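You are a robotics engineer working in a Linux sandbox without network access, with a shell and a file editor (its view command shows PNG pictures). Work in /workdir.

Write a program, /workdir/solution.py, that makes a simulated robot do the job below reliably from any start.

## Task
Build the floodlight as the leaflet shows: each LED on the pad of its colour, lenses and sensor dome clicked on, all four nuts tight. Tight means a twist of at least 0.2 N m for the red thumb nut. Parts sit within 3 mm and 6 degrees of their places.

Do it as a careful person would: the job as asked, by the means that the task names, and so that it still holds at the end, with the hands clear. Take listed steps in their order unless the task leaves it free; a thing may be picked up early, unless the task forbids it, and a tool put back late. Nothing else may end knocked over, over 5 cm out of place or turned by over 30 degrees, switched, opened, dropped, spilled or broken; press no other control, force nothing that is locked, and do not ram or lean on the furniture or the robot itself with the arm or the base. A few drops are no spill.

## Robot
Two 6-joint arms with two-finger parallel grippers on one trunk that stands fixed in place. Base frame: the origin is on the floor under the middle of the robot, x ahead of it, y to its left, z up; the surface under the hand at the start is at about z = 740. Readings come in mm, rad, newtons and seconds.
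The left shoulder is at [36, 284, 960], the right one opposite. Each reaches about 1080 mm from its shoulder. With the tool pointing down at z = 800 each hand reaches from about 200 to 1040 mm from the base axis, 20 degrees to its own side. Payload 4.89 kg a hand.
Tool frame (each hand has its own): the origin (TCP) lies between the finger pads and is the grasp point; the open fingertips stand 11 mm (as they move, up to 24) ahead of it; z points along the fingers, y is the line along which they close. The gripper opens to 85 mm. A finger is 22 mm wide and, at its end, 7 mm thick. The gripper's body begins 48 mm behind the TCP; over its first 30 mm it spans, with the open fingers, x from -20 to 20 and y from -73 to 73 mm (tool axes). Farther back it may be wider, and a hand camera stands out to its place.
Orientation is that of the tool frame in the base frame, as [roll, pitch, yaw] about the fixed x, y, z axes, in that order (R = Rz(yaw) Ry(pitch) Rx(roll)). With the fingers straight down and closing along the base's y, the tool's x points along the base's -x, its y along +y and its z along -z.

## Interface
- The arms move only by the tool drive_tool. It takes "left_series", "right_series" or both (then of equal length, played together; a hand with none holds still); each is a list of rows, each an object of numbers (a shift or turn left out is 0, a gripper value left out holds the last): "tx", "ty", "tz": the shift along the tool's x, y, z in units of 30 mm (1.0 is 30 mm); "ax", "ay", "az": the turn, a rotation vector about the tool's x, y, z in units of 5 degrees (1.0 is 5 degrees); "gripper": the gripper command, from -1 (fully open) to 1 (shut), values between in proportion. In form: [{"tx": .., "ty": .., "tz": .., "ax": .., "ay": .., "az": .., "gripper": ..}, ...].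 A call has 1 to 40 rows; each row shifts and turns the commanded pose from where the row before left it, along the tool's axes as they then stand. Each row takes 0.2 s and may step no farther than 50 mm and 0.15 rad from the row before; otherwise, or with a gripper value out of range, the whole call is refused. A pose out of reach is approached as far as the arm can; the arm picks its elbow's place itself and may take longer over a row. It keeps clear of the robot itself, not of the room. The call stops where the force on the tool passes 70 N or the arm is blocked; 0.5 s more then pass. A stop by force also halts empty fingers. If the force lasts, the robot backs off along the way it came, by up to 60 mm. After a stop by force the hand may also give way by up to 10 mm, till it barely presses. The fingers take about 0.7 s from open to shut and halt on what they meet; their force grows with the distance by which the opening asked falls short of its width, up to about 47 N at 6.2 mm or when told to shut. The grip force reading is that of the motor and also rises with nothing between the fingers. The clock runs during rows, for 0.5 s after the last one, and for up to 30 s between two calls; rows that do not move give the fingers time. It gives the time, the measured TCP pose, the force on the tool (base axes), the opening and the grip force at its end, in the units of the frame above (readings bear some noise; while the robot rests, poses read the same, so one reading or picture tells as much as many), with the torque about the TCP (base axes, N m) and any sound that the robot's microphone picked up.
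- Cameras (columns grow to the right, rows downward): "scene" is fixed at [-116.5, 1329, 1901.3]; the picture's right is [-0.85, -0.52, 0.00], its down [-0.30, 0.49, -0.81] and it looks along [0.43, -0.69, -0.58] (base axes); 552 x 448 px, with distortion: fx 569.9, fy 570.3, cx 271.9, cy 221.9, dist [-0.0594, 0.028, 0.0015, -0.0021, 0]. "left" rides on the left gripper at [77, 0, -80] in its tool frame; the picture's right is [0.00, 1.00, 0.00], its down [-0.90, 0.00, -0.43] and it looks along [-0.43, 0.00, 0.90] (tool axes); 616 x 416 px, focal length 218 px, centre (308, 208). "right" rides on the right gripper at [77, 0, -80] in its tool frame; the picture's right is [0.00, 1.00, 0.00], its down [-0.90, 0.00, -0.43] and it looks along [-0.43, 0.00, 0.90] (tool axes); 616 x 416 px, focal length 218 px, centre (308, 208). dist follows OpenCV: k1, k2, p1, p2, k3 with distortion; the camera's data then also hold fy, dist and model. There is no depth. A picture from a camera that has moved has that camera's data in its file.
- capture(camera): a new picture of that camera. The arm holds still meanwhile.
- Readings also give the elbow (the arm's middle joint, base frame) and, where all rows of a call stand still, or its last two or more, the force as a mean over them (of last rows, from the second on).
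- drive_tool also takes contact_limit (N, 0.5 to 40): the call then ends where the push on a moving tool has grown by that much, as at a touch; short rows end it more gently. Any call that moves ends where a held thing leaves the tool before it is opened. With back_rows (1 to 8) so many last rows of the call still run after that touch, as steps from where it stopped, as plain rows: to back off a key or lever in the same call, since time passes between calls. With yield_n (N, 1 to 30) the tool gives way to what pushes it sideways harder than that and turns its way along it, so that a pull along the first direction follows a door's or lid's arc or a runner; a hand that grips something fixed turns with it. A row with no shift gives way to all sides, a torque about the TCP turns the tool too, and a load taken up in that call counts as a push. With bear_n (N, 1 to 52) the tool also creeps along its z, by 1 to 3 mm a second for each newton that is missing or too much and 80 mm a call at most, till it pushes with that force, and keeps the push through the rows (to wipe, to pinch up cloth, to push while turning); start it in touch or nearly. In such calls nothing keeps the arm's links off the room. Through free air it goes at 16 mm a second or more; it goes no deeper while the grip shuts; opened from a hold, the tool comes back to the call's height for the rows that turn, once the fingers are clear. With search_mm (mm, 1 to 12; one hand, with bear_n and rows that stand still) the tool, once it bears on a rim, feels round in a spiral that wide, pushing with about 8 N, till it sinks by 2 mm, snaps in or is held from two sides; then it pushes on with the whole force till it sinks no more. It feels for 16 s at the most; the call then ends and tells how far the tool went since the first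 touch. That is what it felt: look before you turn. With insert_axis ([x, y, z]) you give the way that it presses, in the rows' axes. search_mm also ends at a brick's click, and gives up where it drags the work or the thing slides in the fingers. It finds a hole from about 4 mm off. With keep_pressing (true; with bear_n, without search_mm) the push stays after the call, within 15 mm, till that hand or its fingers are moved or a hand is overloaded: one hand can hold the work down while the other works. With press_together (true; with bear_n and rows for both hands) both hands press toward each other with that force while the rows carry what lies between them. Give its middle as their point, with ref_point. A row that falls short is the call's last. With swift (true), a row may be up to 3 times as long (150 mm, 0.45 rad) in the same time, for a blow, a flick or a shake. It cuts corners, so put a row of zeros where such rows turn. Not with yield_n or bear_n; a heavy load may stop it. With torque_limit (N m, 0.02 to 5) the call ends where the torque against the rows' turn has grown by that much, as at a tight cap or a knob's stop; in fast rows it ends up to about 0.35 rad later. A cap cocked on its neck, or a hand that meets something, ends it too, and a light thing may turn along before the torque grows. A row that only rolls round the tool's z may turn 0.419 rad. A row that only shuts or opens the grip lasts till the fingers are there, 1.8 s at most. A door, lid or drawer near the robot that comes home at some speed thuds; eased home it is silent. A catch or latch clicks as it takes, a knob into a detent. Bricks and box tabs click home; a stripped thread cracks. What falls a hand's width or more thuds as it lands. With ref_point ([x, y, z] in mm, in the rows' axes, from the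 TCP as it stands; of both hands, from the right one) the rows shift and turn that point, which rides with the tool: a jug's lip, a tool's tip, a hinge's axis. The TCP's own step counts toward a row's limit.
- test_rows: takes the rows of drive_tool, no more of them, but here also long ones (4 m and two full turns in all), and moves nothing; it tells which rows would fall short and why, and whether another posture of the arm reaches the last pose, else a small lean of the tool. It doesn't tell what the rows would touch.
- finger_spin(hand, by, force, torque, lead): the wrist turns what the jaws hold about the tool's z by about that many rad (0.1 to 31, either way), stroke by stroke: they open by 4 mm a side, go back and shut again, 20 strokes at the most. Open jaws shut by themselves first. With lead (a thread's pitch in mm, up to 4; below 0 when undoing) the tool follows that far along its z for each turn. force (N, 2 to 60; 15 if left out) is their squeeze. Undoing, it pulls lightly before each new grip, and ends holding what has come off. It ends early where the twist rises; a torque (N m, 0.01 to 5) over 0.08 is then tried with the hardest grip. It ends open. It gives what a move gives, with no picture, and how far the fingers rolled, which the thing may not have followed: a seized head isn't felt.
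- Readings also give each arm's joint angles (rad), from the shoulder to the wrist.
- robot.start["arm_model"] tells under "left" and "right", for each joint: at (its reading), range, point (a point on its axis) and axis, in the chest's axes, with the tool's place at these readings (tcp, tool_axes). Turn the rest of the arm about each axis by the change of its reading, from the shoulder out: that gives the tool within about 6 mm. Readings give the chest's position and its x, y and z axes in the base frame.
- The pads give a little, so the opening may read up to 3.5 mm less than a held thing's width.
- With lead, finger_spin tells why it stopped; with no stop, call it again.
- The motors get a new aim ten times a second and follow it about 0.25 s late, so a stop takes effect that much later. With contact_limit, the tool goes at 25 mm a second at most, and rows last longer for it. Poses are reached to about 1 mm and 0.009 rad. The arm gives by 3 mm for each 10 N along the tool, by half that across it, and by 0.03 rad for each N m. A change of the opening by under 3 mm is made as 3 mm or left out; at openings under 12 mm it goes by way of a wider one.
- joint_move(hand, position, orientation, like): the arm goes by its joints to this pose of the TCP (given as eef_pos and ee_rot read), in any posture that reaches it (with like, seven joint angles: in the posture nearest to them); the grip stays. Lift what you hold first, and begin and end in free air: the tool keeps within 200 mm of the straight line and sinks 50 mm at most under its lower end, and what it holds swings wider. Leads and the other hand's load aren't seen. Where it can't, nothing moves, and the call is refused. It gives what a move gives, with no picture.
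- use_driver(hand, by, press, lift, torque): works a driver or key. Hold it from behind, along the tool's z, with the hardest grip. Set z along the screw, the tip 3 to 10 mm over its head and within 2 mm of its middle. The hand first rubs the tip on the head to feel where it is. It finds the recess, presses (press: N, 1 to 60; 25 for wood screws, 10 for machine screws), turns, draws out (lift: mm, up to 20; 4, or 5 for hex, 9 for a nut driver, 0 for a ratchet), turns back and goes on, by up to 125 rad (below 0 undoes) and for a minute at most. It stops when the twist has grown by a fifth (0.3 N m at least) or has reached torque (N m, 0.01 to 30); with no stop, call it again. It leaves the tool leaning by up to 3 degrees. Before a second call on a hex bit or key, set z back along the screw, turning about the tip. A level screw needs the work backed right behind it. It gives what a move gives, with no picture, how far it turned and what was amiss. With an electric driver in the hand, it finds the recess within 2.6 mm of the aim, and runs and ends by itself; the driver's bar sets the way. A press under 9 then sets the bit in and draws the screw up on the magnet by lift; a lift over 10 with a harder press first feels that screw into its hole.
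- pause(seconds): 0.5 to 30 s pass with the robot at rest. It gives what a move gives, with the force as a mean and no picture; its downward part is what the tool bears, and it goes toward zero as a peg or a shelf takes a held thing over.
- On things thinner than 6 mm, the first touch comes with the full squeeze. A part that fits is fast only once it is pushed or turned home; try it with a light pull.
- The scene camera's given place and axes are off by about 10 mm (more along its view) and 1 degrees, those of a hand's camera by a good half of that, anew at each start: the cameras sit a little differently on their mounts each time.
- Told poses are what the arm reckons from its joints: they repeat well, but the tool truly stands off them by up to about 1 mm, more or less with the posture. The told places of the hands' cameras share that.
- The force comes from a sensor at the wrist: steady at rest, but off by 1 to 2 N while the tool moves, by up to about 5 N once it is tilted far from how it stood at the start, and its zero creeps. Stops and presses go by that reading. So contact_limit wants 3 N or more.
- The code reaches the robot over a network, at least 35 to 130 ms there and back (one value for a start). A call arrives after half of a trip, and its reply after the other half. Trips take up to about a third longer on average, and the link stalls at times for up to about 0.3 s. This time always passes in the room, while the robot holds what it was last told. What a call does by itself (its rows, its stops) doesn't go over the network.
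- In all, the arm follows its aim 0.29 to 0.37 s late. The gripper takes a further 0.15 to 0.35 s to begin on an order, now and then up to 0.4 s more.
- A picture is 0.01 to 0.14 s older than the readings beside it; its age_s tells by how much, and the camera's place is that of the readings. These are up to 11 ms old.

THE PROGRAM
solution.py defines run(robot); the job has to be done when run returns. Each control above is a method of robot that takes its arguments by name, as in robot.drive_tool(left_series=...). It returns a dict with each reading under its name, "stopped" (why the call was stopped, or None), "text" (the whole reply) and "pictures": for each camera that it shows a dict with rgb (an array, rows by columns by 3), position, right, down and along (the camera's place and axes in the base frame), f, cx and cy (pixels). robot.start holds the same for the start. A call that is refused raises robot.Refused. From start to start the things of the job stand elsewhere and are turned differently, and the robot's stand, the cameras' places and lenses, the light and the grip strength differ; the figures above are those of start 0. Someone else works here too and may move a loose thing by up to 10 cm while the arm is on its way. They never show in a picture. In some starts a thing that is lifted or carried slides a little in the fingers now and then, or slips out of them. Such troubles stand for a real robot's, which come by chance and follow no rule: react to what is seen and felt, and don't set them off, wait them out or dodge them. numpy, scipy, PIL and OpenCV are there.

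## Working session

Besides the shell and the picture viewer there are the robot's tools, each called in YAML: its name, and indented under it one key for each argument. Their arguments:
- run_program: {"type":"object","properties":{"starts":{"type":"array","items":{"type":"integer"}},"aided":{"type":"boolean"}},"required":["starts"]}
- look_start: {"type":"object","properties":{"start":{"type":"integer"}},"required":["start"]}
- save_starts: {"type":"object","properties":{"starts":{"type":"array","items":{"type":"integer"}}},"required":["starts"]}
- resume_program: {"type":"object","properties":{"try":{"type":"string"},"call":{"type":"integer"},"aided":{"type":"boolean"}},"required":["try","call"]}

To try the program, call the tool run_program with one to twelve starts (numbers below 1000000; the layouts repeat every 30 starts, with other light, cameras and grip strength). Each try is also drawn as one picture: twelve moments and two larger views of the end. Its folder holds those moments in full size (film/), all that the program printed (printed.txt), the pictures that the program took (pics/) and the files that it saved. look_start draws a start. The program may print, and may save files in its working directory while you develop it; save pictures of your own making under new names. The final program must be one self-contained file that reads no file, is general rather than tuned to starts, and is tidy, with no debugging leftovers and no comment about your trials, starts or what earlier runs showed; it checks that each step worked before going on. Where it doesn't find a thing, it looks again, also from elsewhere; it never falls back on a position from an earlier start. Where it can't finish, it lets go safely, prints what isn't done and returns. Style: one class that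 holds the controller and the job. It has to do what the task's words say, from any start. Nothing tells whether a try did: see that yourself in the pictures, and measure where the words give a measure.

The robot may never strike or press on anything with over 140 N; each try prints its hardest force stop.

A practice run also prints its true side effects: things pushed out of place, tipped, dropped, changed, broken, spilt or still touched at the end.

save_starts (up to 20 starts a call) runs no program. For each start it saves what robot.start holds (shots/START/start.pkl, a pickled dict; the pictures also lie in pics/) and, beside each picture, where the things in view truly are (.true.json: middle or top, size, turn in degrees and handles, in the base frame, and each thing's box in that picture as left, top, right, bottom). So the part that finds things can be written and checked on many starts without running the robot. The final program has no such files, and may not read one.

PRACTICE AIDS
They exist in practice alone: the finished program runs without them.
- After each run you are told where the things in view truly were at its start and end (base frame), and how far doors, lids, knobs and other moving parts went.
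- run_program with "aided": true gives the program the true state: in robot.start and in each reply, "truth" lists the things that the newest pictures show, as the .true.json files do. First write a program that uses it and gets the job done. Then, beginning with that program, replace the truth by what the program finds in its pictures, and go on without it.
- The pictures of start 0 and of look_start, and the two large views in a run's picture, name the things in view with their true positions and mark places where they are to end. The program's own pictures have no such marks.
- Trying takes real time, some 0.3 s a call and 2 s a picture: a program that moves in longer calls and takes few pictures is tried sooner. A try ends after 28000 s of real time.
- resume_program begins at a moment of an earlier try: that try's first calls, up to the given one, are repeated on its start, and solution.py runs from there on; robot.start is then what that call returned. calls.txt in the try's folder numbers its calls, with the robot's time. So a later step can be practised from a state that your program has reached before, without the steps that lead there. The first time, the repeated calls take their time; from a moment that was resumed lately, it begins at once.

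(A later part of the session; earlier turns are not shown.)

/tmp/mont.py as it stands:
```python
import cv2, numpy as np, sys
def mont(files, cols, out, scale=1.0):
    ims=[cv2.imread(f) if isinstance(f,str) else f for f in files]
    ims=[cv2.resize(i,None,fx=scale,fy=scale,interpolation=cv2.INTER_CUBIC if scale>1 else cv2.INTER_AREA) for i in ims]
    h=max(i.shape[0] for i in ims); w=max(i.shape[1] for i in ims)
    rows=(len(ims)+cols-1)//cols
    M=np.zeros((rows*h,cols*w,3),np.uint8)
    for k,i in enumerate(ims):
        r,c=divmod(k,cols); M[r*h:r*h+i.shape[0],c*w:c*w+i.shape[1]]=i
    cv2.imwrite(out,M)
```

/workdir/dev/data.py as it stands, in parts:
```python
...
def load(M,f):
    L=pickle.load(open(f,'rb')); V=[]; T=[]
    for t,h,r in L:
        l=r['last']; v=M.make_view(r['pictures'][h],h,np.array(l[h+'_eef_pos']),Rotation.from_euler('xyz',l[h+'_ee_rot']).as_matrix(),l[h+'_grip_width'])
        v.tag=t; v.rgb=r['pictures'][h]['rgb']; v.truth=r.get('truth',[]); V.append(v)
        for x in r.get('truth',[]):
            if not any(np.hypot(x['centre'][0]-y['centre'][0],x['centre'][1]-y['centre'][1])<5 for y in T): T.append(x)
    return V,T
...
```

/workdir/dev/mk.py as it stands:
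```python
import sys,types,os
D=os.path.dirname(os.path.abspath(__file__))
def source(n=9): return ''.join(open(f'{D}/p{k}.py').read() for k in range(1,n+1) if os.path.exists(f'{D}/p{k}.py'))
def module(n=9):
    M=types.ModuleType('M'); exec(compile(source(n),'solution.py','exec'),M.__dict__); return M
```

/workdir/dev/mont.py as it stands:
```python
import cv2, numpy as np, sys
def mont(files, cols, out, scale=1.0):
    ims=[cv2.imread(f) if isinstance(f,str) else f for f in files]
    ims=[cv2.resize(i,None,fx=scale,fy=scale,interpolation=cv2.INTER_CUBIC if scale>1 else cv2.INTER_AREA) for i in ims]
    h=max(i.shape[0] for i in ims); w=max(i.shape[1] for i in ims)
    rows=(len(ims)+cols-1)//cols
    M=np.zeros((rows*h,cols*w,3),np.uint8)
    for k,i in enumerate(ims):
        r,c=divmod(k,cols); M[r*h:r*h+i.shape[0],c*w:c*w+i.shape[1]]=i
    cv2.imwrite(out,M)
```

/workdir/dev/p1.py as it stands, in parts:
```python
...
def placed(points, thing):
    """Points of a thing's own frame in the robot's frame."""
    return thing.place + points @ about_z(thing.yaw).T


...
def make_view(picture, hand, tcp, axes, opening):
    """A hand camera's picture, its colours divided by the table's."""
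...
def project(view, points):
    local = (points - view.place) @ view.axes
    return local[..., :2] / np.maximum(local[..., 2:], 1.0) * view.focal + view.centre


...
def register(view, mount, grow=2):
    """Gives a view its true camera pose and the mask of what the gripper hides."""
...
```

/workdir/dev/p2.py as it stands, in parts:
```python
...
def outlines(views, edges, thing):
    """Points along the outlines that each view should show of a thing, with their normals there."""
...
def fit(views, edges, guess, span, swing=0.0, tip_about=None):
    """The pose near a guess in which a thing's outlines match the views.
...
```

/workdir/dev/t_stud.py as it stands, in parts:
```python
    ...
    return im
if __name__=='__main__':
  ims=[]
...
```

View /workdir/runs/019_start0/film.png

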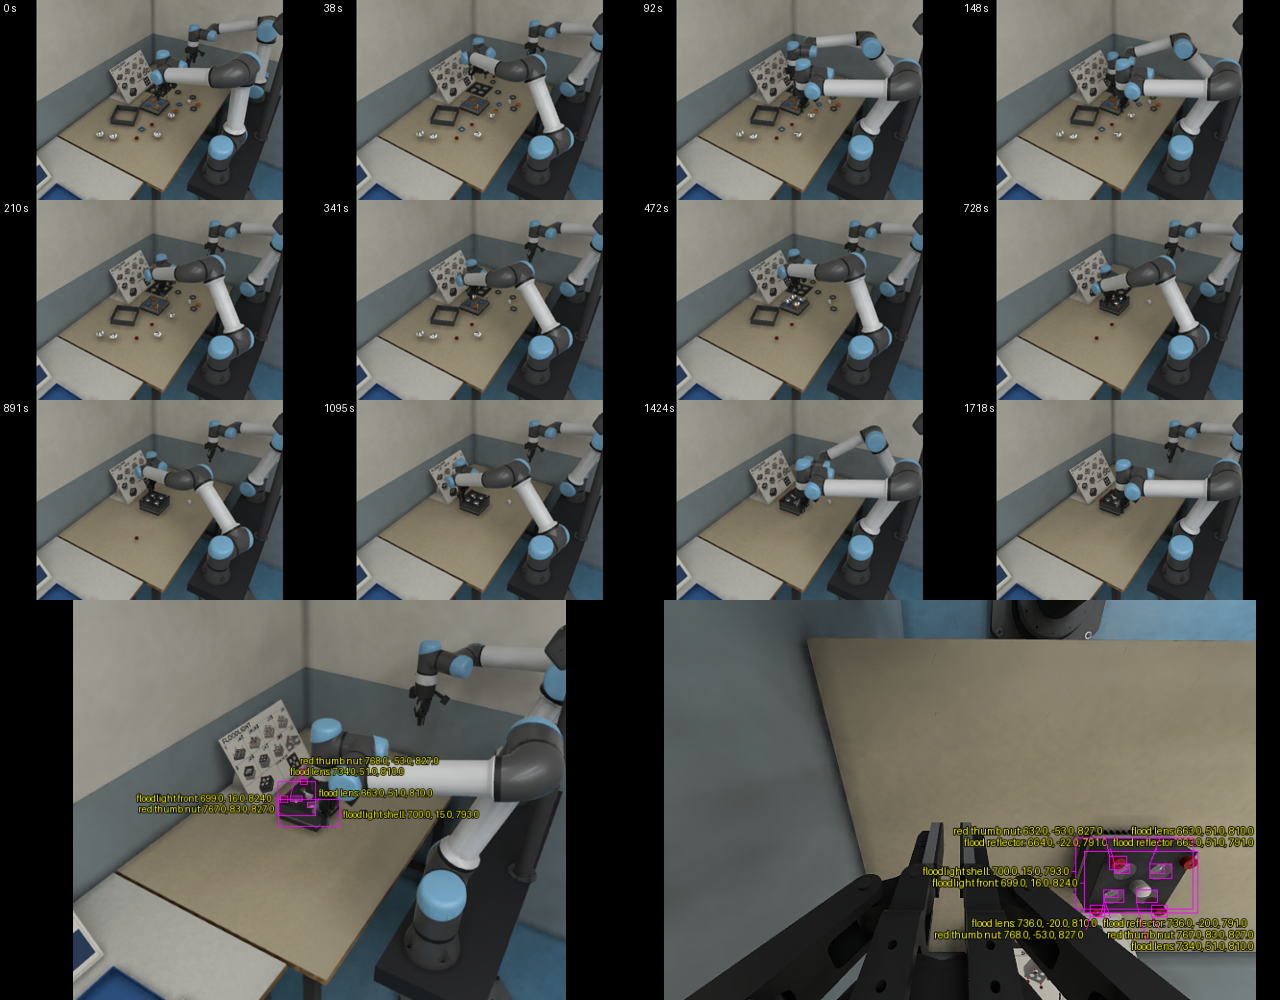

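```bash
cd /workdir/runs/019_start0; ls; cat printed.txt; grep -n -E '^(>|<|!)|fit|drift' trace.txt | cut -c1-170 | head -120
```

```text
calls.txt
film
film.png
log.pkl
pics
printed.txt
solution.py
trace.txt
The floodlight is built.
calls 593 sim 1718 s real 2173 s
3:> calibrate_hand left
30:> feel left [634.34, 14.8, 793.86, -1.57, 0.0] 8
33:< feel 0.34 miss [-0.44, -0.2, -0.0]
35:> calibrate_hand right
61:> list_parts .
62:< parts 19 of 19 table 740.3446551820587 base [700.26, 14.58, 740.35] [('shell', [813.81, 236.48]), ('front', [794.92, -215.47]), ('cool', [550.18, -102.66]), ('cool',
63:> pull_base
64:> fill ('warm', [36.0, -36.0])
65:> pick ('right', 'warm', [532.04, -12.4, 769.01, 0.43, 0.0], 50.0, np.float64(11.9))
69:   fit 24 n 1 at [532.41, -12.06, 740.34] d [0.37, 0.34] dyaw -0.02 sc 0.70
73:< load [0.04, -0.0, -28.66] 0.0
74:> set_in right ('warm', [36.0, -36.0])
77:   drift 25 26 0.125
78:> sight . ('warm', [36.0, -36.0])
79:   fit 26 n 4 at [700.03, 14.51, 740.35] d [-0.22, -0.08] dyaw -0.12 sc 1.00
80:   fit 26 n 1 at [736.1, -21.65, 740.34] d [0.15, -0.07] dyaw -0.00 sc 1.00
82:> feel right [736.06, -21.65, 799.0, -0.0, 0.0] 8.0
85:< feel 0.10 miss [0.24, 0.35, 0.0]
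87:> check right ('warm', [736.1, -21.65, 770.35]) [736.06, -21.65, 799.0, -0.0, 0.0] 0
90:   fit 27 n 1 at [735.92, -22.58, 770.35] d [-0.18, -0.93] dyaw 0.31 sc 0.72
93:> feel right [735.88, -22.58, 806.65, -0.0, 0.0] 4
96:< feel -0.15 miss [0.02, -0.22, 0.0]
98:> fill ('cool', [36.0, 36.0])
99:> pick ('left', 'cool', [550.18, -102.66, 769.01, -0.46, 0.0], 50.0, np.float64(11.9))
104:   fit 28 n 1 at [550.66, -102.71, 740.34] d [0.49, -0.05] dyaw -0.21 sc 0.94
109:< load [-0.34, -0.0, -28.46] -0.0
110:> set_in left ('cool', [36.0, 36.0])
113:   drift 29 30 0.0
114:> sight . ('cool', [36.0, 36.0])
115:   fit 30 n 4 at [700.29, 14.75, 740.35] d [0.25, 0.25] dyaw 0.10 sc 0.96
116:   fit 30 n 1 at [736.24, 50.87, 740.34] d [-0.06, 0.13] dyaw 0.00 sc 1.00
118:> feel left [736.58, 50.87, 798.8, -0.0, 0.0] 8.0
121:< feel 0.20 miss [-0.08, -0.17, -0.0]
123:> check left ('cool', [736.24, 50.87, 770.35]) [736.58, 50.87, 798.8, -0.0, 0.0] 0
126:   fit 31 n 1 at [736.5, 49.19, 770.35] d [0.26, -1.69] dyaw -0.17 sc 0.76
129:> feel left [736.84, 49.19, 806.65, -0.0, 0.0] 4
136:< feel -0.15 miss [-0.24, 0.11, 0.01]
138:> fill ('cool', [-36.0, -36.0])
139:> pick ('left', 'cool', [636.94, 282.96, 769.01, -0.26, 0.0], 50.0, np.float64(11.8))
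143:   fit 32 n 1 at [637.37, 282.91, 740.34] d [0.43, -0.05] dyaw 0.08 sc 0.99
148:< load [0.16, -0.0, -28.56] 0.0
149:> set_in left ('cool', [-36.0, -36.0])
152:   drift 33 34 0.0
153:> sight . ('cool', [-36.0, -36.0])
154:   fit 34 n 4 at [700.68, 14.66, 740.35] d [0.39, -0.1] dyaw -0.06 sc 0.98
155:   fit 34 n 1 at [664.65, -21.32, 740.34] d [0.03, -0.03] dyaw -0.00 sc 1.00
157:> feel left [664.5, -21.32, 798.9, -0.0, -0.0] 8.0
161:< feel 0.20 miss [0.1, 0.02, 0.0]
163:> check left ('cool', [664.65, -21.32, 770.35]) [664.5, -21.32, 798.9, -0.0, -0.0] 0
166:   fit 35 n 1 at [664.68, -22.63, 770.35] d [0.02, -1.31] dyaw -0.63 sc 0.75
169:> feel left [664.52, -22.63, 806.65, -0.0, -0.0] 4
173:< feel -0.15 miss [0.48, -0.47, 0.0]
175:> fill ('warm', [-36.0, 36.0])
176:> pick ('right', 'warm', [422.1, -175.44, 769.01, 1.7, 0.0], 50.0, np.float64(10.9))
181:   fit 36 n 1 at [421.63, -174.79, 740.34] d [-0.47, 0.65] dyaw 0.27 sc 0.90
189:< load [-0.32, -0.0, -28.86] -1.571
190:> set_in right ('warm', [-36.0, 36.0])
193:   drift 37 38 0.0
194:> sight . ('warm', [-36.0, 36.0])
195:   fit 38 n 4 at [700.32, 14.45, 740.35] d [-0.36, -0.2] dyaw 0.33 sc 0.99
196:   fit 38 n 1 at [664.11, 50.63, 740.34] d [-0.06, 0.33] dyaw -0.00 sc 1.00
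198:> feel right [664.43, 50.63, 799.2, 0.0, 0.0] 8.0
205:< feel 2.10 miss [0.67, 0.27, 0.0]
208:> check right ('warm', [664.11, 50.63, 770.35]) [664.43, 50.63, 799.2, 0.0, 0.0] 0
211:   fit 39 n 1 at [664.58, 49.03, 770.35] d [0.47, -1.59] dyaw -1.10 sc 0.76
214:> feel right [664.9, 49.04, 806.65, 0.0, 0.0] 4
218:< feel -0.05 miss [-0.1, -0.14, -0.0]
220:> fill ('reflector', [36.0, -36.0])
221:> pick ('left', 'reflector', [525.5, 70.43, 783.54, -0.35, 0.0], 64.0, np.float64(11.9))
226:   fit 40 n 2 at [525.37, 70.39, 740.34] d [-0.13, -0.04] dyaw -0.00 sc 0.76
234:< load [0.0, -0.0, -42.96] 0.0
235:> set_in left ('reflector', [36.0, -36.0])
238:   drift 41 42 0.0
239:> sight . ('reflector', [36.0, -36.0])
240:   fit 42 n 4 at [700.62, 14.66, 740.35] d [0.3, 0.2] dyaw -0.09 sc 0.49
241:   fit 42 n 1 at [736.75, -22.55, 740.34] d [0.03, -1.3] dyaw -0.00 sc 0.82
243:> feel left [736.75, -22.55, 818.3, 0.0, -0.0] 11.0
250:< feel 3.80 miss [-0.65, 0.85, -0.0]
256:> check left ('reflector', [736.75, -22.55, 775.35]) [736.75, -22.55, 818.3, 0.0, -0.0] 0
259:   fit 43 n 2 at [735.88, -20.31, 775.35] d [-0.87, 2.23] dyaw 0.00 sc 0.66
262:> feel left [735.88, -20.31, 830.29, 0.0, -0.0] 4
269:< feel -0.29 miss [0.22, -0.49, 0.0]
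271:> fill ('reflector', [36.0, 36.0])
272:> pick ('left', 'reflector', [506.34, 291.67, 783.54, -0.0, 0.0], 64.0, np.float64(12.0))
276:   fit 44 n 2 at [506.28, 291.72, 740.34] d [-0.06, 0.05] dyaw 0.00 sc 0.79
281:< load [0.08, -0.0, -43.66] 0.0
282:> set_in left ('reflector', [36.0, 36.0])
285:   drift 45 46 0.0
286:> sight . ('reflector', [36.0, 36.0])
287:   fit 46 n 5 at [699.8, 15.07, 740.35] d [-0.83, 0.41] dyaw 0.47 sc 0.58
288:   fit 46 n 1 at [736.44, 49.43, 740.34] d [1.03, -2.03] dyaw -0.00 sc 0.76
290:> feel left [736.36, 49.43, 819.0, 0.01, 0.0] 11.0
293:< feel 5.10 miss [0.14, -0.03, 0.0]
296:> check left ('reflector', [736.44, 49.43, 775.35]) [736.36, 49.43, 819.0, 0.01, 0.0] 0
299:   fit 47 n 2 at [736.49, 49.77, 775.35] d [0.05, 0.34] dyaw 0.00 sc 0.65
302:> feel left [736.41, 49.77, 830.29, 0.01, 0.0] 4
305:< feel -0.29 miss [0.19, -0.27, 0.0]
307:> fill ('reflector', [-36.0, -36.0])
308:> pick ('left', 'reflector', [743.63, 453.28, 783.54, 0.17, 0.0], 64.0, np.float64(11.9))
312:   fit 48 n 2 at [743.53, 453.28, 740.34] d [-0.1, -0.0] dyaw 0.00 sc 0.80
317:< load [-0.66, -0.0, -43.66] 0.0
318:> set_in left ('reflector', [-36.0, -36.0])
321:   drift 49 50 0.0
322:> sight . ('reflector', [-36.0, -36.0])
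323:   fit 50 n 6 at [700.75, 14.53, 740.35] d [0.96, -0.54] dyaw -0.67 sc 0.72
324:   fit 50 n 1 at [664.81, -22.64, 740.34] d [0.09, -1.2] dyaw -0.00 sc 0.74
326:> feel left [665.47, -22.64, 819.0, -0.0, -0.0] 11.0
331:< feel 5.50 miss [0.23, 0.14, -0.0]
334:> check left ('reflector', [664.81, -22.64, 775.35]) [665.47, -22.64, 819.0, -0.0, -0.0] 0
337:   fit 51 n 2 at [664.62, -22.14, 775.35] d [-0.19, 0.5] dyaw 0.00 sc 0.66
340:> feel left [665.28, -22.14, 830.29, -0.0, -0.0] 4
343:< feel -0.29 miss [0.22, -0.26, 0.0]
345:> fill ('reflector', [-36.0, 36.0])
346:> pick ('left', 'reflector', [831.37, 482.44, 783.54, 0.17, 0.0], 64.0, np.float64(11.9))
350:   fit 52 n 2 at [831.59, 482.75, 740.34] d [0.22, 0.31] dyaw -0.00 sc 0.80
354:< load [-0.64, -0.0, -42.66] 0.0
355:> set_in left ('reflector', [-36.0, 36.0])
358:   drift 53 54 0.0
359:> sight . ('reflector', [-36.0, 36.0])
360:   fit 54 n 7 at [700.98, 13.9, 740.35] d [0.23, -0.63] dyaw 0.09 sc 0.61
```

```bash
cd /workdir/runs/019_start0; grep -n -E '^(> fill|<|!)|fit|drift|search|snap|finger' trace.txt | cut -c1-150 | awk -F: '$1>360' | sed 's/740.3[45]/./' | head -150
```

```text
361:   fit 54 n 1 at [664.97, 48.92, .] d [0.02, -0.95] dyaw 0.00 sc 0.81
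366:< feel 5.60 miss [0.2, 0.38, 0.0]
367:  244 468s l drive_ 3 {'bear_n': 10, 'search_mm': 3} [665.0, 51.0, 817.6] F [0.2, 0.4, 1.3] w 50.1 stopped in row 3 (left hand): it sank and bears
372:   fit 55 n 2 at [664.09, 49.96, 775.35] d [-0.88, 1.04] dyaw 0.00 sc 0.64
378:< feel -0.39 miss [-0.42, -0.16, 0.0]
380:> fill ('lens', [36.0, -36.0])
386:   fit 56 n 1 at [636.44, -250.02, .] d [-0.35, 0.13] dyaw -0.00 sc 0.99
391:< load [-0.36, -0.0, -25.66] 0.0
395:   drift 57 58 0.0
397:   fit 58 n 8 at [700.43, 14.12, .] d [-0.55, 0.22] dyaw 0.31 sc 0.62
398:   fit 58 n 2 at [735.56, -20.38, .] d [-1.1, 1.27] dyaw -0.00 sc 0.62
403:< feel 1.20 miss [0.38, -0.02, 0.0]
406:  268 510s r drive_ 4 {'bear_n': 35} [737.7, -20.4, 829.0] F [-5.5, -3.2, 32.0] w 49.6  snap 
414:   fit 59 n 1 at [736.51, -20.45, 804.35] d [0.95, -0.07] dyaw -0.00 sc 0.83
423:< feel -0.29 miss [0.03, -0.05, -0.0]
425:> fill ('lens', [36.0, 36.0])
431:   fit 60 n 1 at [430.58, -109.29, .] d [-0.01, 0.17] dyaw 0.00 sc 1.00
438:< load [0.59, -0.0, -24.96] 0.0
442:   drift 61 62 0.25
444:   fit 62 n 7 at [700.54, 14.83, .] d [0.11, 0.71] dyaw 0.40 sc 0.59
445:   fit 62 n 2 at [736.57, 50.1, .] d [0.51, -1.21] dyaw -0.00 sc 0.62
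450:< feel 5.50 miss [-0.08, -0.19, 0.0]
451:  298 575s l drive_ 3 {'bear_n': 10, 'search_mm': 3} [733.9, 49.6, 834.5] F [4.4, 1.1, 6.6] w 49.3   
454:  301 580s l drive_ 4 {'bear_n': 35} [734.4, 49.7, 833.0] F [-0.2, 4.3, 33.1] w 49.3  snap 
462:   fit 63 n 1 at [734.97, 50.37, 804.35] d [-1.6, 0.27] dyaw -0.00 sc 0.86
472:< feel -0.09 miss [-0.08, 0.04, 0.0]
474:> fill ('lens', [-36.0, -36.0])
480:   fit 64 n 1 at [499.28, -246.36, .] d [-0.37, -0.15] dyaw -0.00 sc 0.96
488:< load [0.32, -0.0, -25.26] 0.0
492:   drift 65 66 0.0
494:   fit 66 n 6 at [700.02, 14.19, .] d [-0.52, -0.64] dyaw -0.06 sc 0.69
495:   fit 66 n 2 at [664.55, -22.37, .] d [0.09, -0.13] dyaw 0.00 sc 0.61
504:< feel 1.40 miss [0.17, -0.02, 0.0]
507:  339 639s r drive_ 4 {'bear_n': 35} [665.1, -21.7, 828.9] F [-5.8, -2.9, 34.2] w 49.3  snap 
515:   fit 67 n 1 at [664.83, -22.23, 804.35] d [0.28, 0.15] dyaw 0.00 sc 0.84
521:< feel -0.29 miss [0.09, 0.33, 0.0]
523:> fill ('lens', [-36.0, 36.0])
528:   fit 68 n 1 at [749.12, -371.46, .] d [-0.24, -0.12] dyaw 0.00 sc 1.00
533:< load [0.24, -0.0, -25.46] 0.0
537:   drift 69 70 0.0
539:   fit 70 n 5 at [699.97, 14.61, .] d [-0.05, 0.42] dyaw 0.36 sc 0.74
540:   fit 70 n 2 at [663.36, 49.96, .] d [0.06, 0.03] dyaw -0.00 sc 0.62
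545:< feel 1.40 miss [0.39, 0.04, -0.01]
547:  364 679s r drive_ 4 {'bear_n': 25} [664.4, 50.5, 829.4] F [-3.1, -1.4, 24.4] w 49.6  snap 
555:   fit 71 n 1 at [664.32, 50.16, 804.35] d [0.96, 0.2] dyaw 0.00 sc 0.85
561:< feel -0.19 miss [0.02, -0.06, 0.0]
563:> fill ('shell', [0.0, 0.0])
569:   fit 72 n 2 at [816.16, 237.37, .] d [2.35, 0.89] dyaw -0.02 sc 0.50
575:< load [0.05, -82.5, -51.86] 0.0
579:   drift 73 74 1.25
581:   fit 74 n 4 at [700.76, 14.76, .] d [0.79, 0.15] dyaw -0.63 sc 0.73
582:   fit 74 n 4 at [700.77, 14.76, .] d [0.01, 0.0] dyaw 0.00 sc 0.72
587:< feel 9.60 miss [0.1, -0.16, 0.0]
588:  390 728s l drive_ 3 {'bear_n': 10, 'search_mm': 3} [702.8, 97.9, 826.3] F [0.1, -0.5, 0.7] w 3.1 stopped in row 3 (left hand): it sank and bears
593:   fit 75 n 2 at [700.09, 12.62, 770.35] d [-0.68, -2.14] dyaw -0.11 sc 0.59
603:< feel -0.19 miss [-0.42, -0.82, -0.0]
605:> fill ('front', [0.0, 0.0])
611:   fit 76 n 4 at [699.21, 14.52, .] d [-1.55, -0.24] dyaw -0.19 sc 0.92
612:   fit 76 n 4 at [699.21, 14.49, .] d [0.0, -0.03] dyaw 0.00 sc 0.92
617:   fit 77 n 5 at [794.82, -215.61, .] d [-0.1, -0.14] dyaw -0.09 sc 0.72
625:< load [0.19, -0.0, -29.05] -0.178
629:   drift 78 79 0.0
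634:< feel -0.10 miss [0.18, 0.62, 0.0]
639:   fit 80 n 5 at [699.44, 15.05, 816.35] d [0.24, 0.53] dyaw 0.19 sc 0.67
648:< feel -0.19 miss [-0.05, 0.28, -0.0]
650:> fill ('nut', [68.0, -68.0])
656:   fit 81 n 2 at [602.29, 209.2, .] d [-0.06, 0.25] dyaw -0.00 sc 0.93
661:< load [-0.68, -0.0, -26.86] 0.0
665:   drift 82 83 0.25
667:   fit 83 n 4 at [699.53, 14.86, .] d [0.33, 0.34] dyaw 0.10 sc 0.92
668:   fit 83 n 1 at [767.94, -52.75, .] d [0.0, -0.02] dyaw 0.00 sc 1.00
674:< feel 6.10 miss [-0.42, -0.05, 0.0]
676:  447 891s l finger 0 {'by': 31, 'lead': 1.0, 'torque': 0.3} [767.6, -52.8, 851.7] F [0.0, 0.5, 0.2] w 38.4   18.85
677:  448 956s l finger 0 {'by': 31, 'lead': 1.0, 'torque': 0.3} [768.4, -52.4, 848.9] F [-0.4, 0.7, 0.7] w 38.4   15.708
678:  449 991s l finger 0 {'by': 31, 'lead': 1.0, 'torque': 0.3} [768.1, -52.6, 848.4] F [0.1, 0.8, 0.3] w 38.4 the twist at the wrist rose to the tor
682:   fit 84 n 2 at [768.2, -52.5, 820.05] d [0.25, 0.26] dyaw -0.00 sc 0.68
688:< feel 0.19 miss [-0.08, 0.29, 0.0]
690:> fill ('nut', [68.0, 68.0])
695:   fit 85 n 2 at [615.29, 374.41, .] d [0.01, 0.08] dyaw 0.00 sc 0.97
701:< load [-0.32, -0.0, -27.36] 0.0
705:   drift 86 87 0.25
707:   fit 87 n 5 at [699.66, 15.03, .] d [0.12, 0.17] dyaw -0.02 sc 0.81
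708:   fit 87 n 1 at [767.22, 83.12, .] d [-0.05, -0.29] dyaw 0.00 sc 0.94
716:< feel 6.40 miss [-0.34, 0.48, -0.0]
718:  473 1095s l finger 0 {'by': 31, 'lead': 1.0, 'torque': 0.3} [767.0, 83.5, 850.8] F [-0.1, 0.5, 0.6] w 38.4   18.675
719:  474 1160s l finger 0 {'by': 31, 'lead': 1.0, 'torque': 0.3} [767.2, 83.6, 847.8] F [-0.1, 0.7, 0.2] w 38.1   15.708
720:  475 1196s l finger 0 {'by': 31, 'lead': 1.0, 'torque': 0.3} [767.1, 83.8, 847.3] F [0.3, 1.0, 0.6] w 38.1 the twist at the wrist rose to the tor
724:   fit 88 n 2 at [767.43, 83.46, 820.05] d [0.21, 0.34] dyaw -0.00 sc 0.66
731:< feel 0.09 miss [-0.05, 0.04, -0.0]
733:> fill ('nut', [-68.0, -68.0])
740:   fit 89 n 2 at [785.11, -452.47, .] d [-0.2, 0.73] dyaw 0.00 sc 0.96
748:< load [5.58, -0.0, -27.66] 0.0
759:   fit 91 n 2 at [785.13, -404.79, .] d [0.44, 0.05] dyaw 0.00 sc 0.97
764:< load [0.15, -0.0, -27.26] 0.0
768:   drift 92 93 0.25
770:   fit 93 n 6 at [699.29, 14.85, .] d [-0.37, -0.17] dyaw -0.06 sc 0.83
771:   fit 93 n 1 at [631.78, -53.39, .] d [0.17, 0.07] dyaw -0.00 sc 0.93
776:< feel 6.30 miss [-0.43, -0.21, 0.0]
778:  512 1321s r finger 0 {'by': 31, 'lead': 1.0, 'torque': 0.3} [632.0, -53.1, 850.9] F [-0.1, 0.4, 0.8] w 38.1   17.977
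779:  513 1387s r finger 0 {'by': 31, 'lead': 1.0, 'torque': 0.3} [631.4, -53.6, 848.1] F [0.2, 0.5, 0.6] w 38.1   15.708
780:  514 1424s r finger 0 {'by': 31, 'lead': 1.0, 'torque': 0.3} [631.7, -53.4, 847.7] F [0.1, 0.5, 0.5] w 38.1 the twist at the wrist rose to the to
784:   fit 94 n 2 at [632.06, -53.03, 820.05] d [0.28, 0.35] dyaw 0.00 sc 0.64
790:< feel 0.29 miss [-0.42, 0.13, 0.0]
792:> fill ('nut', [-68.0, 68.0])
798:   fit 95 n 2 at [623.28, -469.37, .] d [-0.09, 0.52] dyaw 0.00 sc 0.94
803:< load [5.72, -0.0, -27.36] 0.0
814:   fit 97 n 2 at [620.17, -405.0, .] d [0.25, 0.07] dyaw -0.00 sc 0.97
820:< load [-0.27, -0.0, -27.26] 0.0
824:   drift 98 99 0.0
826:   fit 99 n 7 at [699.05, 14.87, .] d [-0.24, 0.02] dyaw -0.03 sc 0.76
827:   fit 99 n 1 at [630.96, 82.6, .] d [0.19, 0.01] dyaw 0.00 sc 1.00
832:< feel 6.20 miss [-0.23, -0.2, -0.0]
834:  547 1544s r finger 0 {'by': 31, 'lead': 1.0, 'torque': 0.3} [631.2, 82.6, 851.5] F [-0.2, 0.5, 0.9] w 38.1   17.802
835:  548 1609s r finger 0 {'by': 31, 'lead': 1.0, 'torque': 0.3} [631.1, 82.1, 848.7] F [0.2, 0.5, 1.0] w 38.1   15.708
836:  549 1646s r finger 0 {'by': 31, 'lead': 1.0, 'torque': 0.3} [630.8, 82.0, 848.3] F [-0.5, 0.5, 1.1] w 38.1 the twist at the wrist rose to the to
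840:   fit 100 n 2 at [631.31, 82.73, 820.05] d [0.36, 0.14] dyaw -0.00 sc 0.62
846:< feel 0.09 miss [0.11, -0.03, 0.0]
848:> fill ('dome', [0.0, 0.0])
854:   fit 101 n 1 at [500.0, -171.93, .] d [0.68, 0.11] dyaw -0.00 sc 0.69
862:< load [0.57, -0.0, -27.96] 0.0
866:   drift 102 103 0.25
868:   fit 103 n 1 at [699.36, 15.59, .] d [0.31, 0.71] dyaw -17.60 sc 0.95
869:   fit 103 n 1 at [699.33, 15.7, .] d [-0.04, 0.11] dyaw -0.00 sc 1.00
875:< feel 0.70 miss [0.51, 0.04, 0.0]
886:   fit 104 n 1 at [699.49, 16.0, 820.85] d [0.17, 0.31] dyaw -0.00 sc 0.56
892:< feel 0.81 miss [0.05, 0.33, 0.0]
895:  589 1711s l drive_ 4 {'bear_n': 40} [699.1, 16.5, 868.1] F [-9.7, 5.8, 40.4] w 0.0  snap 
```

```bash
cd /workdir/dev; cat > logs.py <<'E'
import pickle,glob,cv2,numpy as np,sys,types
import mk
from mont import mont
np.set_printoptions(suppress=True,linewidth=200,precision=2)
M=mk.module(); R=M.Record
def read(run):
    L=pickle.load(open(glob.glob(f'/workdir/runs/{run}*/log.pkl')[0],'rb')); V={}; F=[]
    for e in L:
        if e[0]=='view':
            _,i,h,p,tcp,tool,op,mount,truth,call,cur=e
            V[i]=R(raw=(p,h,tcp,tool,op,mount),truth=truth,call=call,cur=cur,hand=h,tcp=tcp)
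        else: F.append(R(idx=e[1],edges=e[2],guess=e[3],span=e[4],swing=e[5],res=e[6],clear=e[7]))
    return V,F
def view(V,i,f=None):
    p,h,tcp,tool,op,mount=V[i].raw; p=dict(p); p['rgb']=cv2.imdecode(p['rgb'],-1)
    v=M.register(M.make_view(p,h,tcp,tool,op),mount); v.rgb=p['rgb']
    if f is not None: v.clear=np.unpackbits(f.clear)[:v.clear.size].reshape(v.clear.shape)
    return v
def draw(v,edges,f,half=32,sc=5,text='',at=None):
    c=M.project(v,M.placed(np.concatenate([b for b,_ in edges]).mean(0),f) if at is None else at); A=np.array([[sc,0,(half-c[0])*sc],[0,sc,(half-c[1])*sc]],float)
    im=cv2.warpAffine(v.rgb[:,:,::-1],A,(int(2*half*sc),)*2,flags=cv2.INTER_CUBIC)
    for t in M.outlines([v],edges,f):
        for p in M.project(v,M.placed(t.points,f))[::2]: cv2.circle(im,tuple((A@[*p,1]).round().astype(int).tolist()),1,(0,255,0),-1)
    cv2.putText(im,text,(3,15),0,0.5,(0,255,255),1); return im
if __name__=='__main__':
    V,F=read(sys.argv[1]); ims=[]; half=int(sys.argv[2])
    for a in sys.argv[3:]:
        i=int(a.rstrip('c')); fs=[f for f in F if f.idx==i]; f=fs[0] if a.endswith('c') else fs[-1]
        ims.append(draw(view(V,i),f.edges,f.res,half,160/half if half<60 else 240/half,'%d %.2f'%(i,f.res.score)))
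    mont(ims,4 if half<60 else 3,'m.png')
E
python logs.py 019 32 27 31 35 39 42 46 50 54 43 47 51 55
```

```text
(no output)
```

View /workdir/dev/m.png

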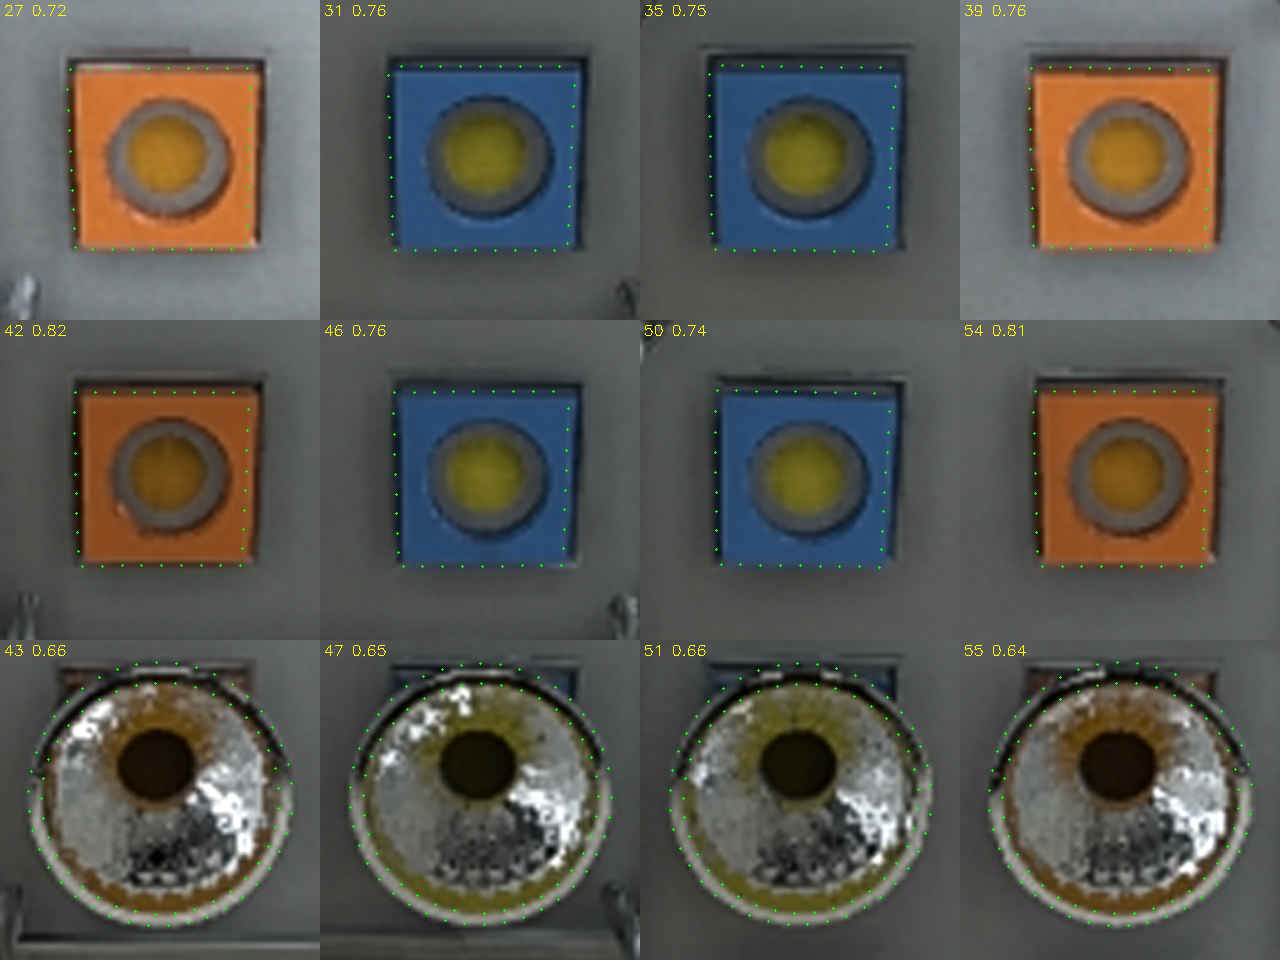

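```bash
cd /workdir/dev; python - <<'E'
from logs import *
V,F=read('019'); ims=[]
for i in (72,75,77,80):
    f=[f for f in F if f.idx==i][-1]; v=view(V,i); im=cv2.resize(v.rgb[:,:,::-1],None,fx=1.3,fy=1.3,interpolation=cv2.INTER_CUBIC)
    for t in M.outlines([v],f.edges,f.res):
        for p in M.project(v,M.placed(t.points,f.res)): cv2.circle(im,tuple(((p+.5)*1.3-.5).round().astype(int).tolist()),1,(0,255,0),-1)
    ims.append(im)
mont(ims,2,'m.png')
E
```

```text
(no output)
```

View /workdir/dev/m.png

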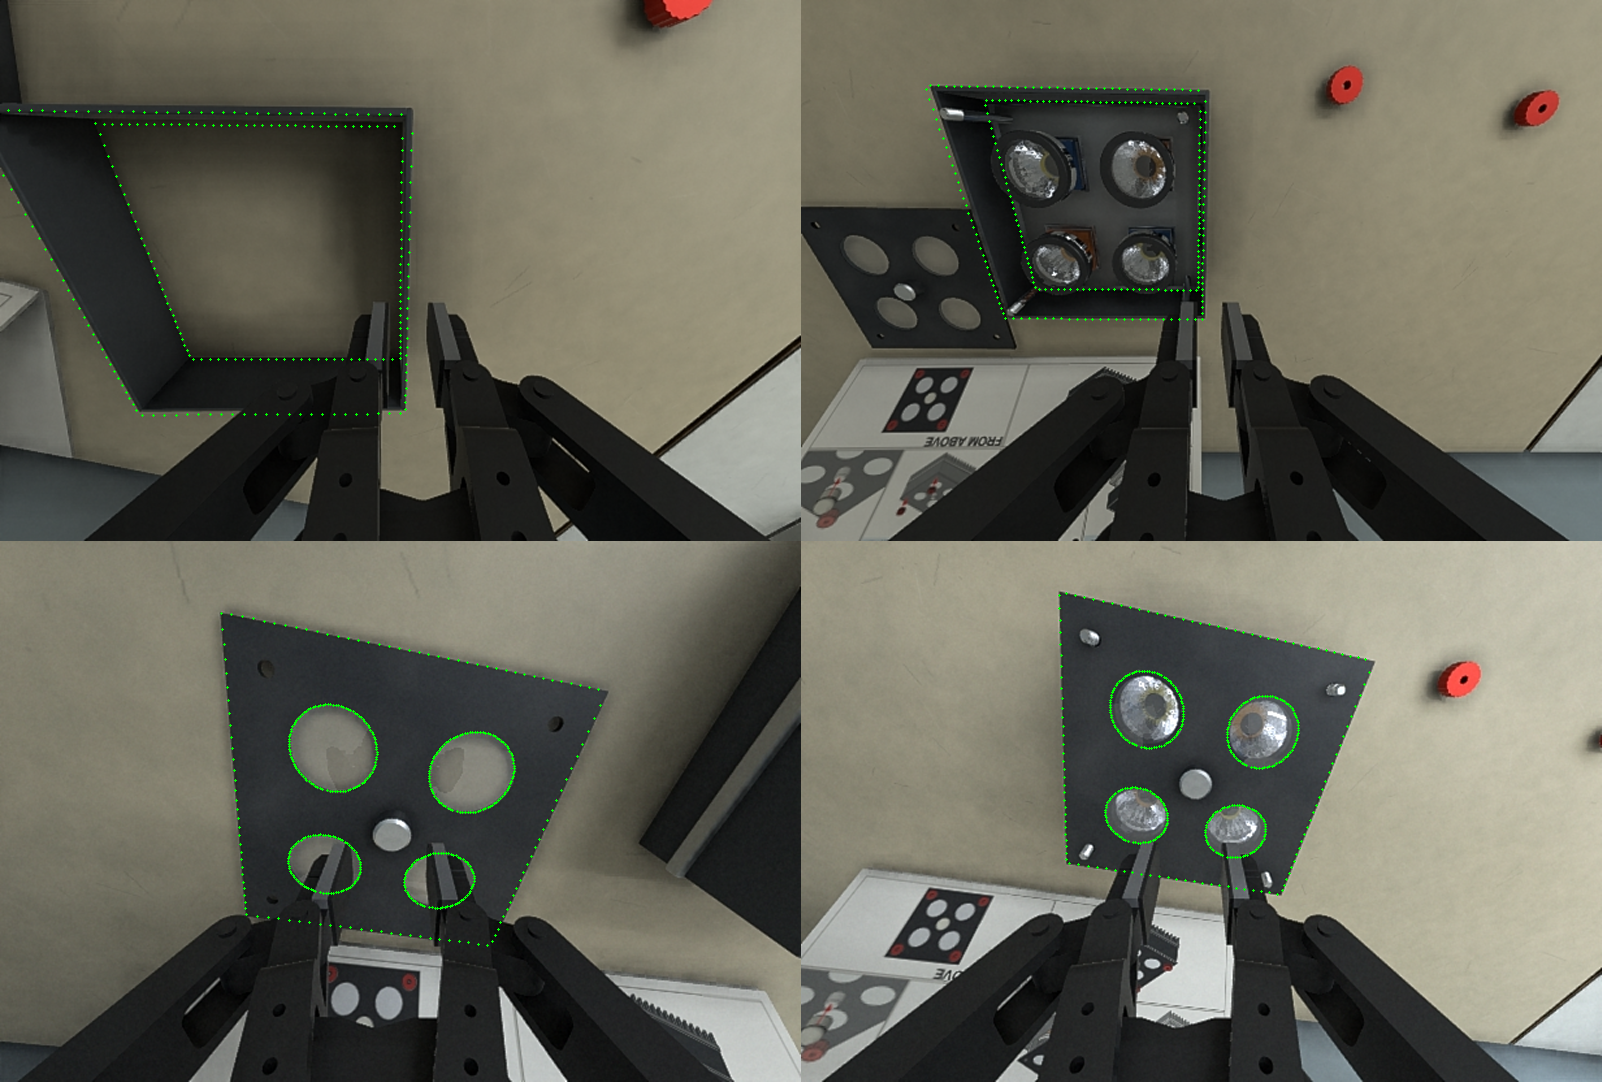

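```bash
cd /workdir/dev; python - <<'E'
from logs import *
V,F=read('019'); ims=[]
f=[f for f in F if f.idx==72][-1]; v=view(V,72)
g=R(place=np.array([813.,237,740.35]),yaw=f.res.yaw); print(np.degrees(g.yaw))
r=M.fit([v],f.edges[:1],g,3,0.02); print(r)
for pts in ([(81,0,0),(0,81,0),(-81,0,0),(0,-81,0)],[(84,0,46),(0,84,46),(-84,0,46),(0,-84,46)]):
    for p in pts: ims.append(draw(v,f.edges,r,20,8,str(p),at=M.placed(np.array(p,float),r)))
mont(ims,4,'m.png')
E
```

```text
21.64780494193201
namespace(place=array([813.77, 237.14, 740.35]), yaw=np.float64(0.3783335960953388), tip=np.float64(0.0), score=np.float64(0.7065217391304348))
```

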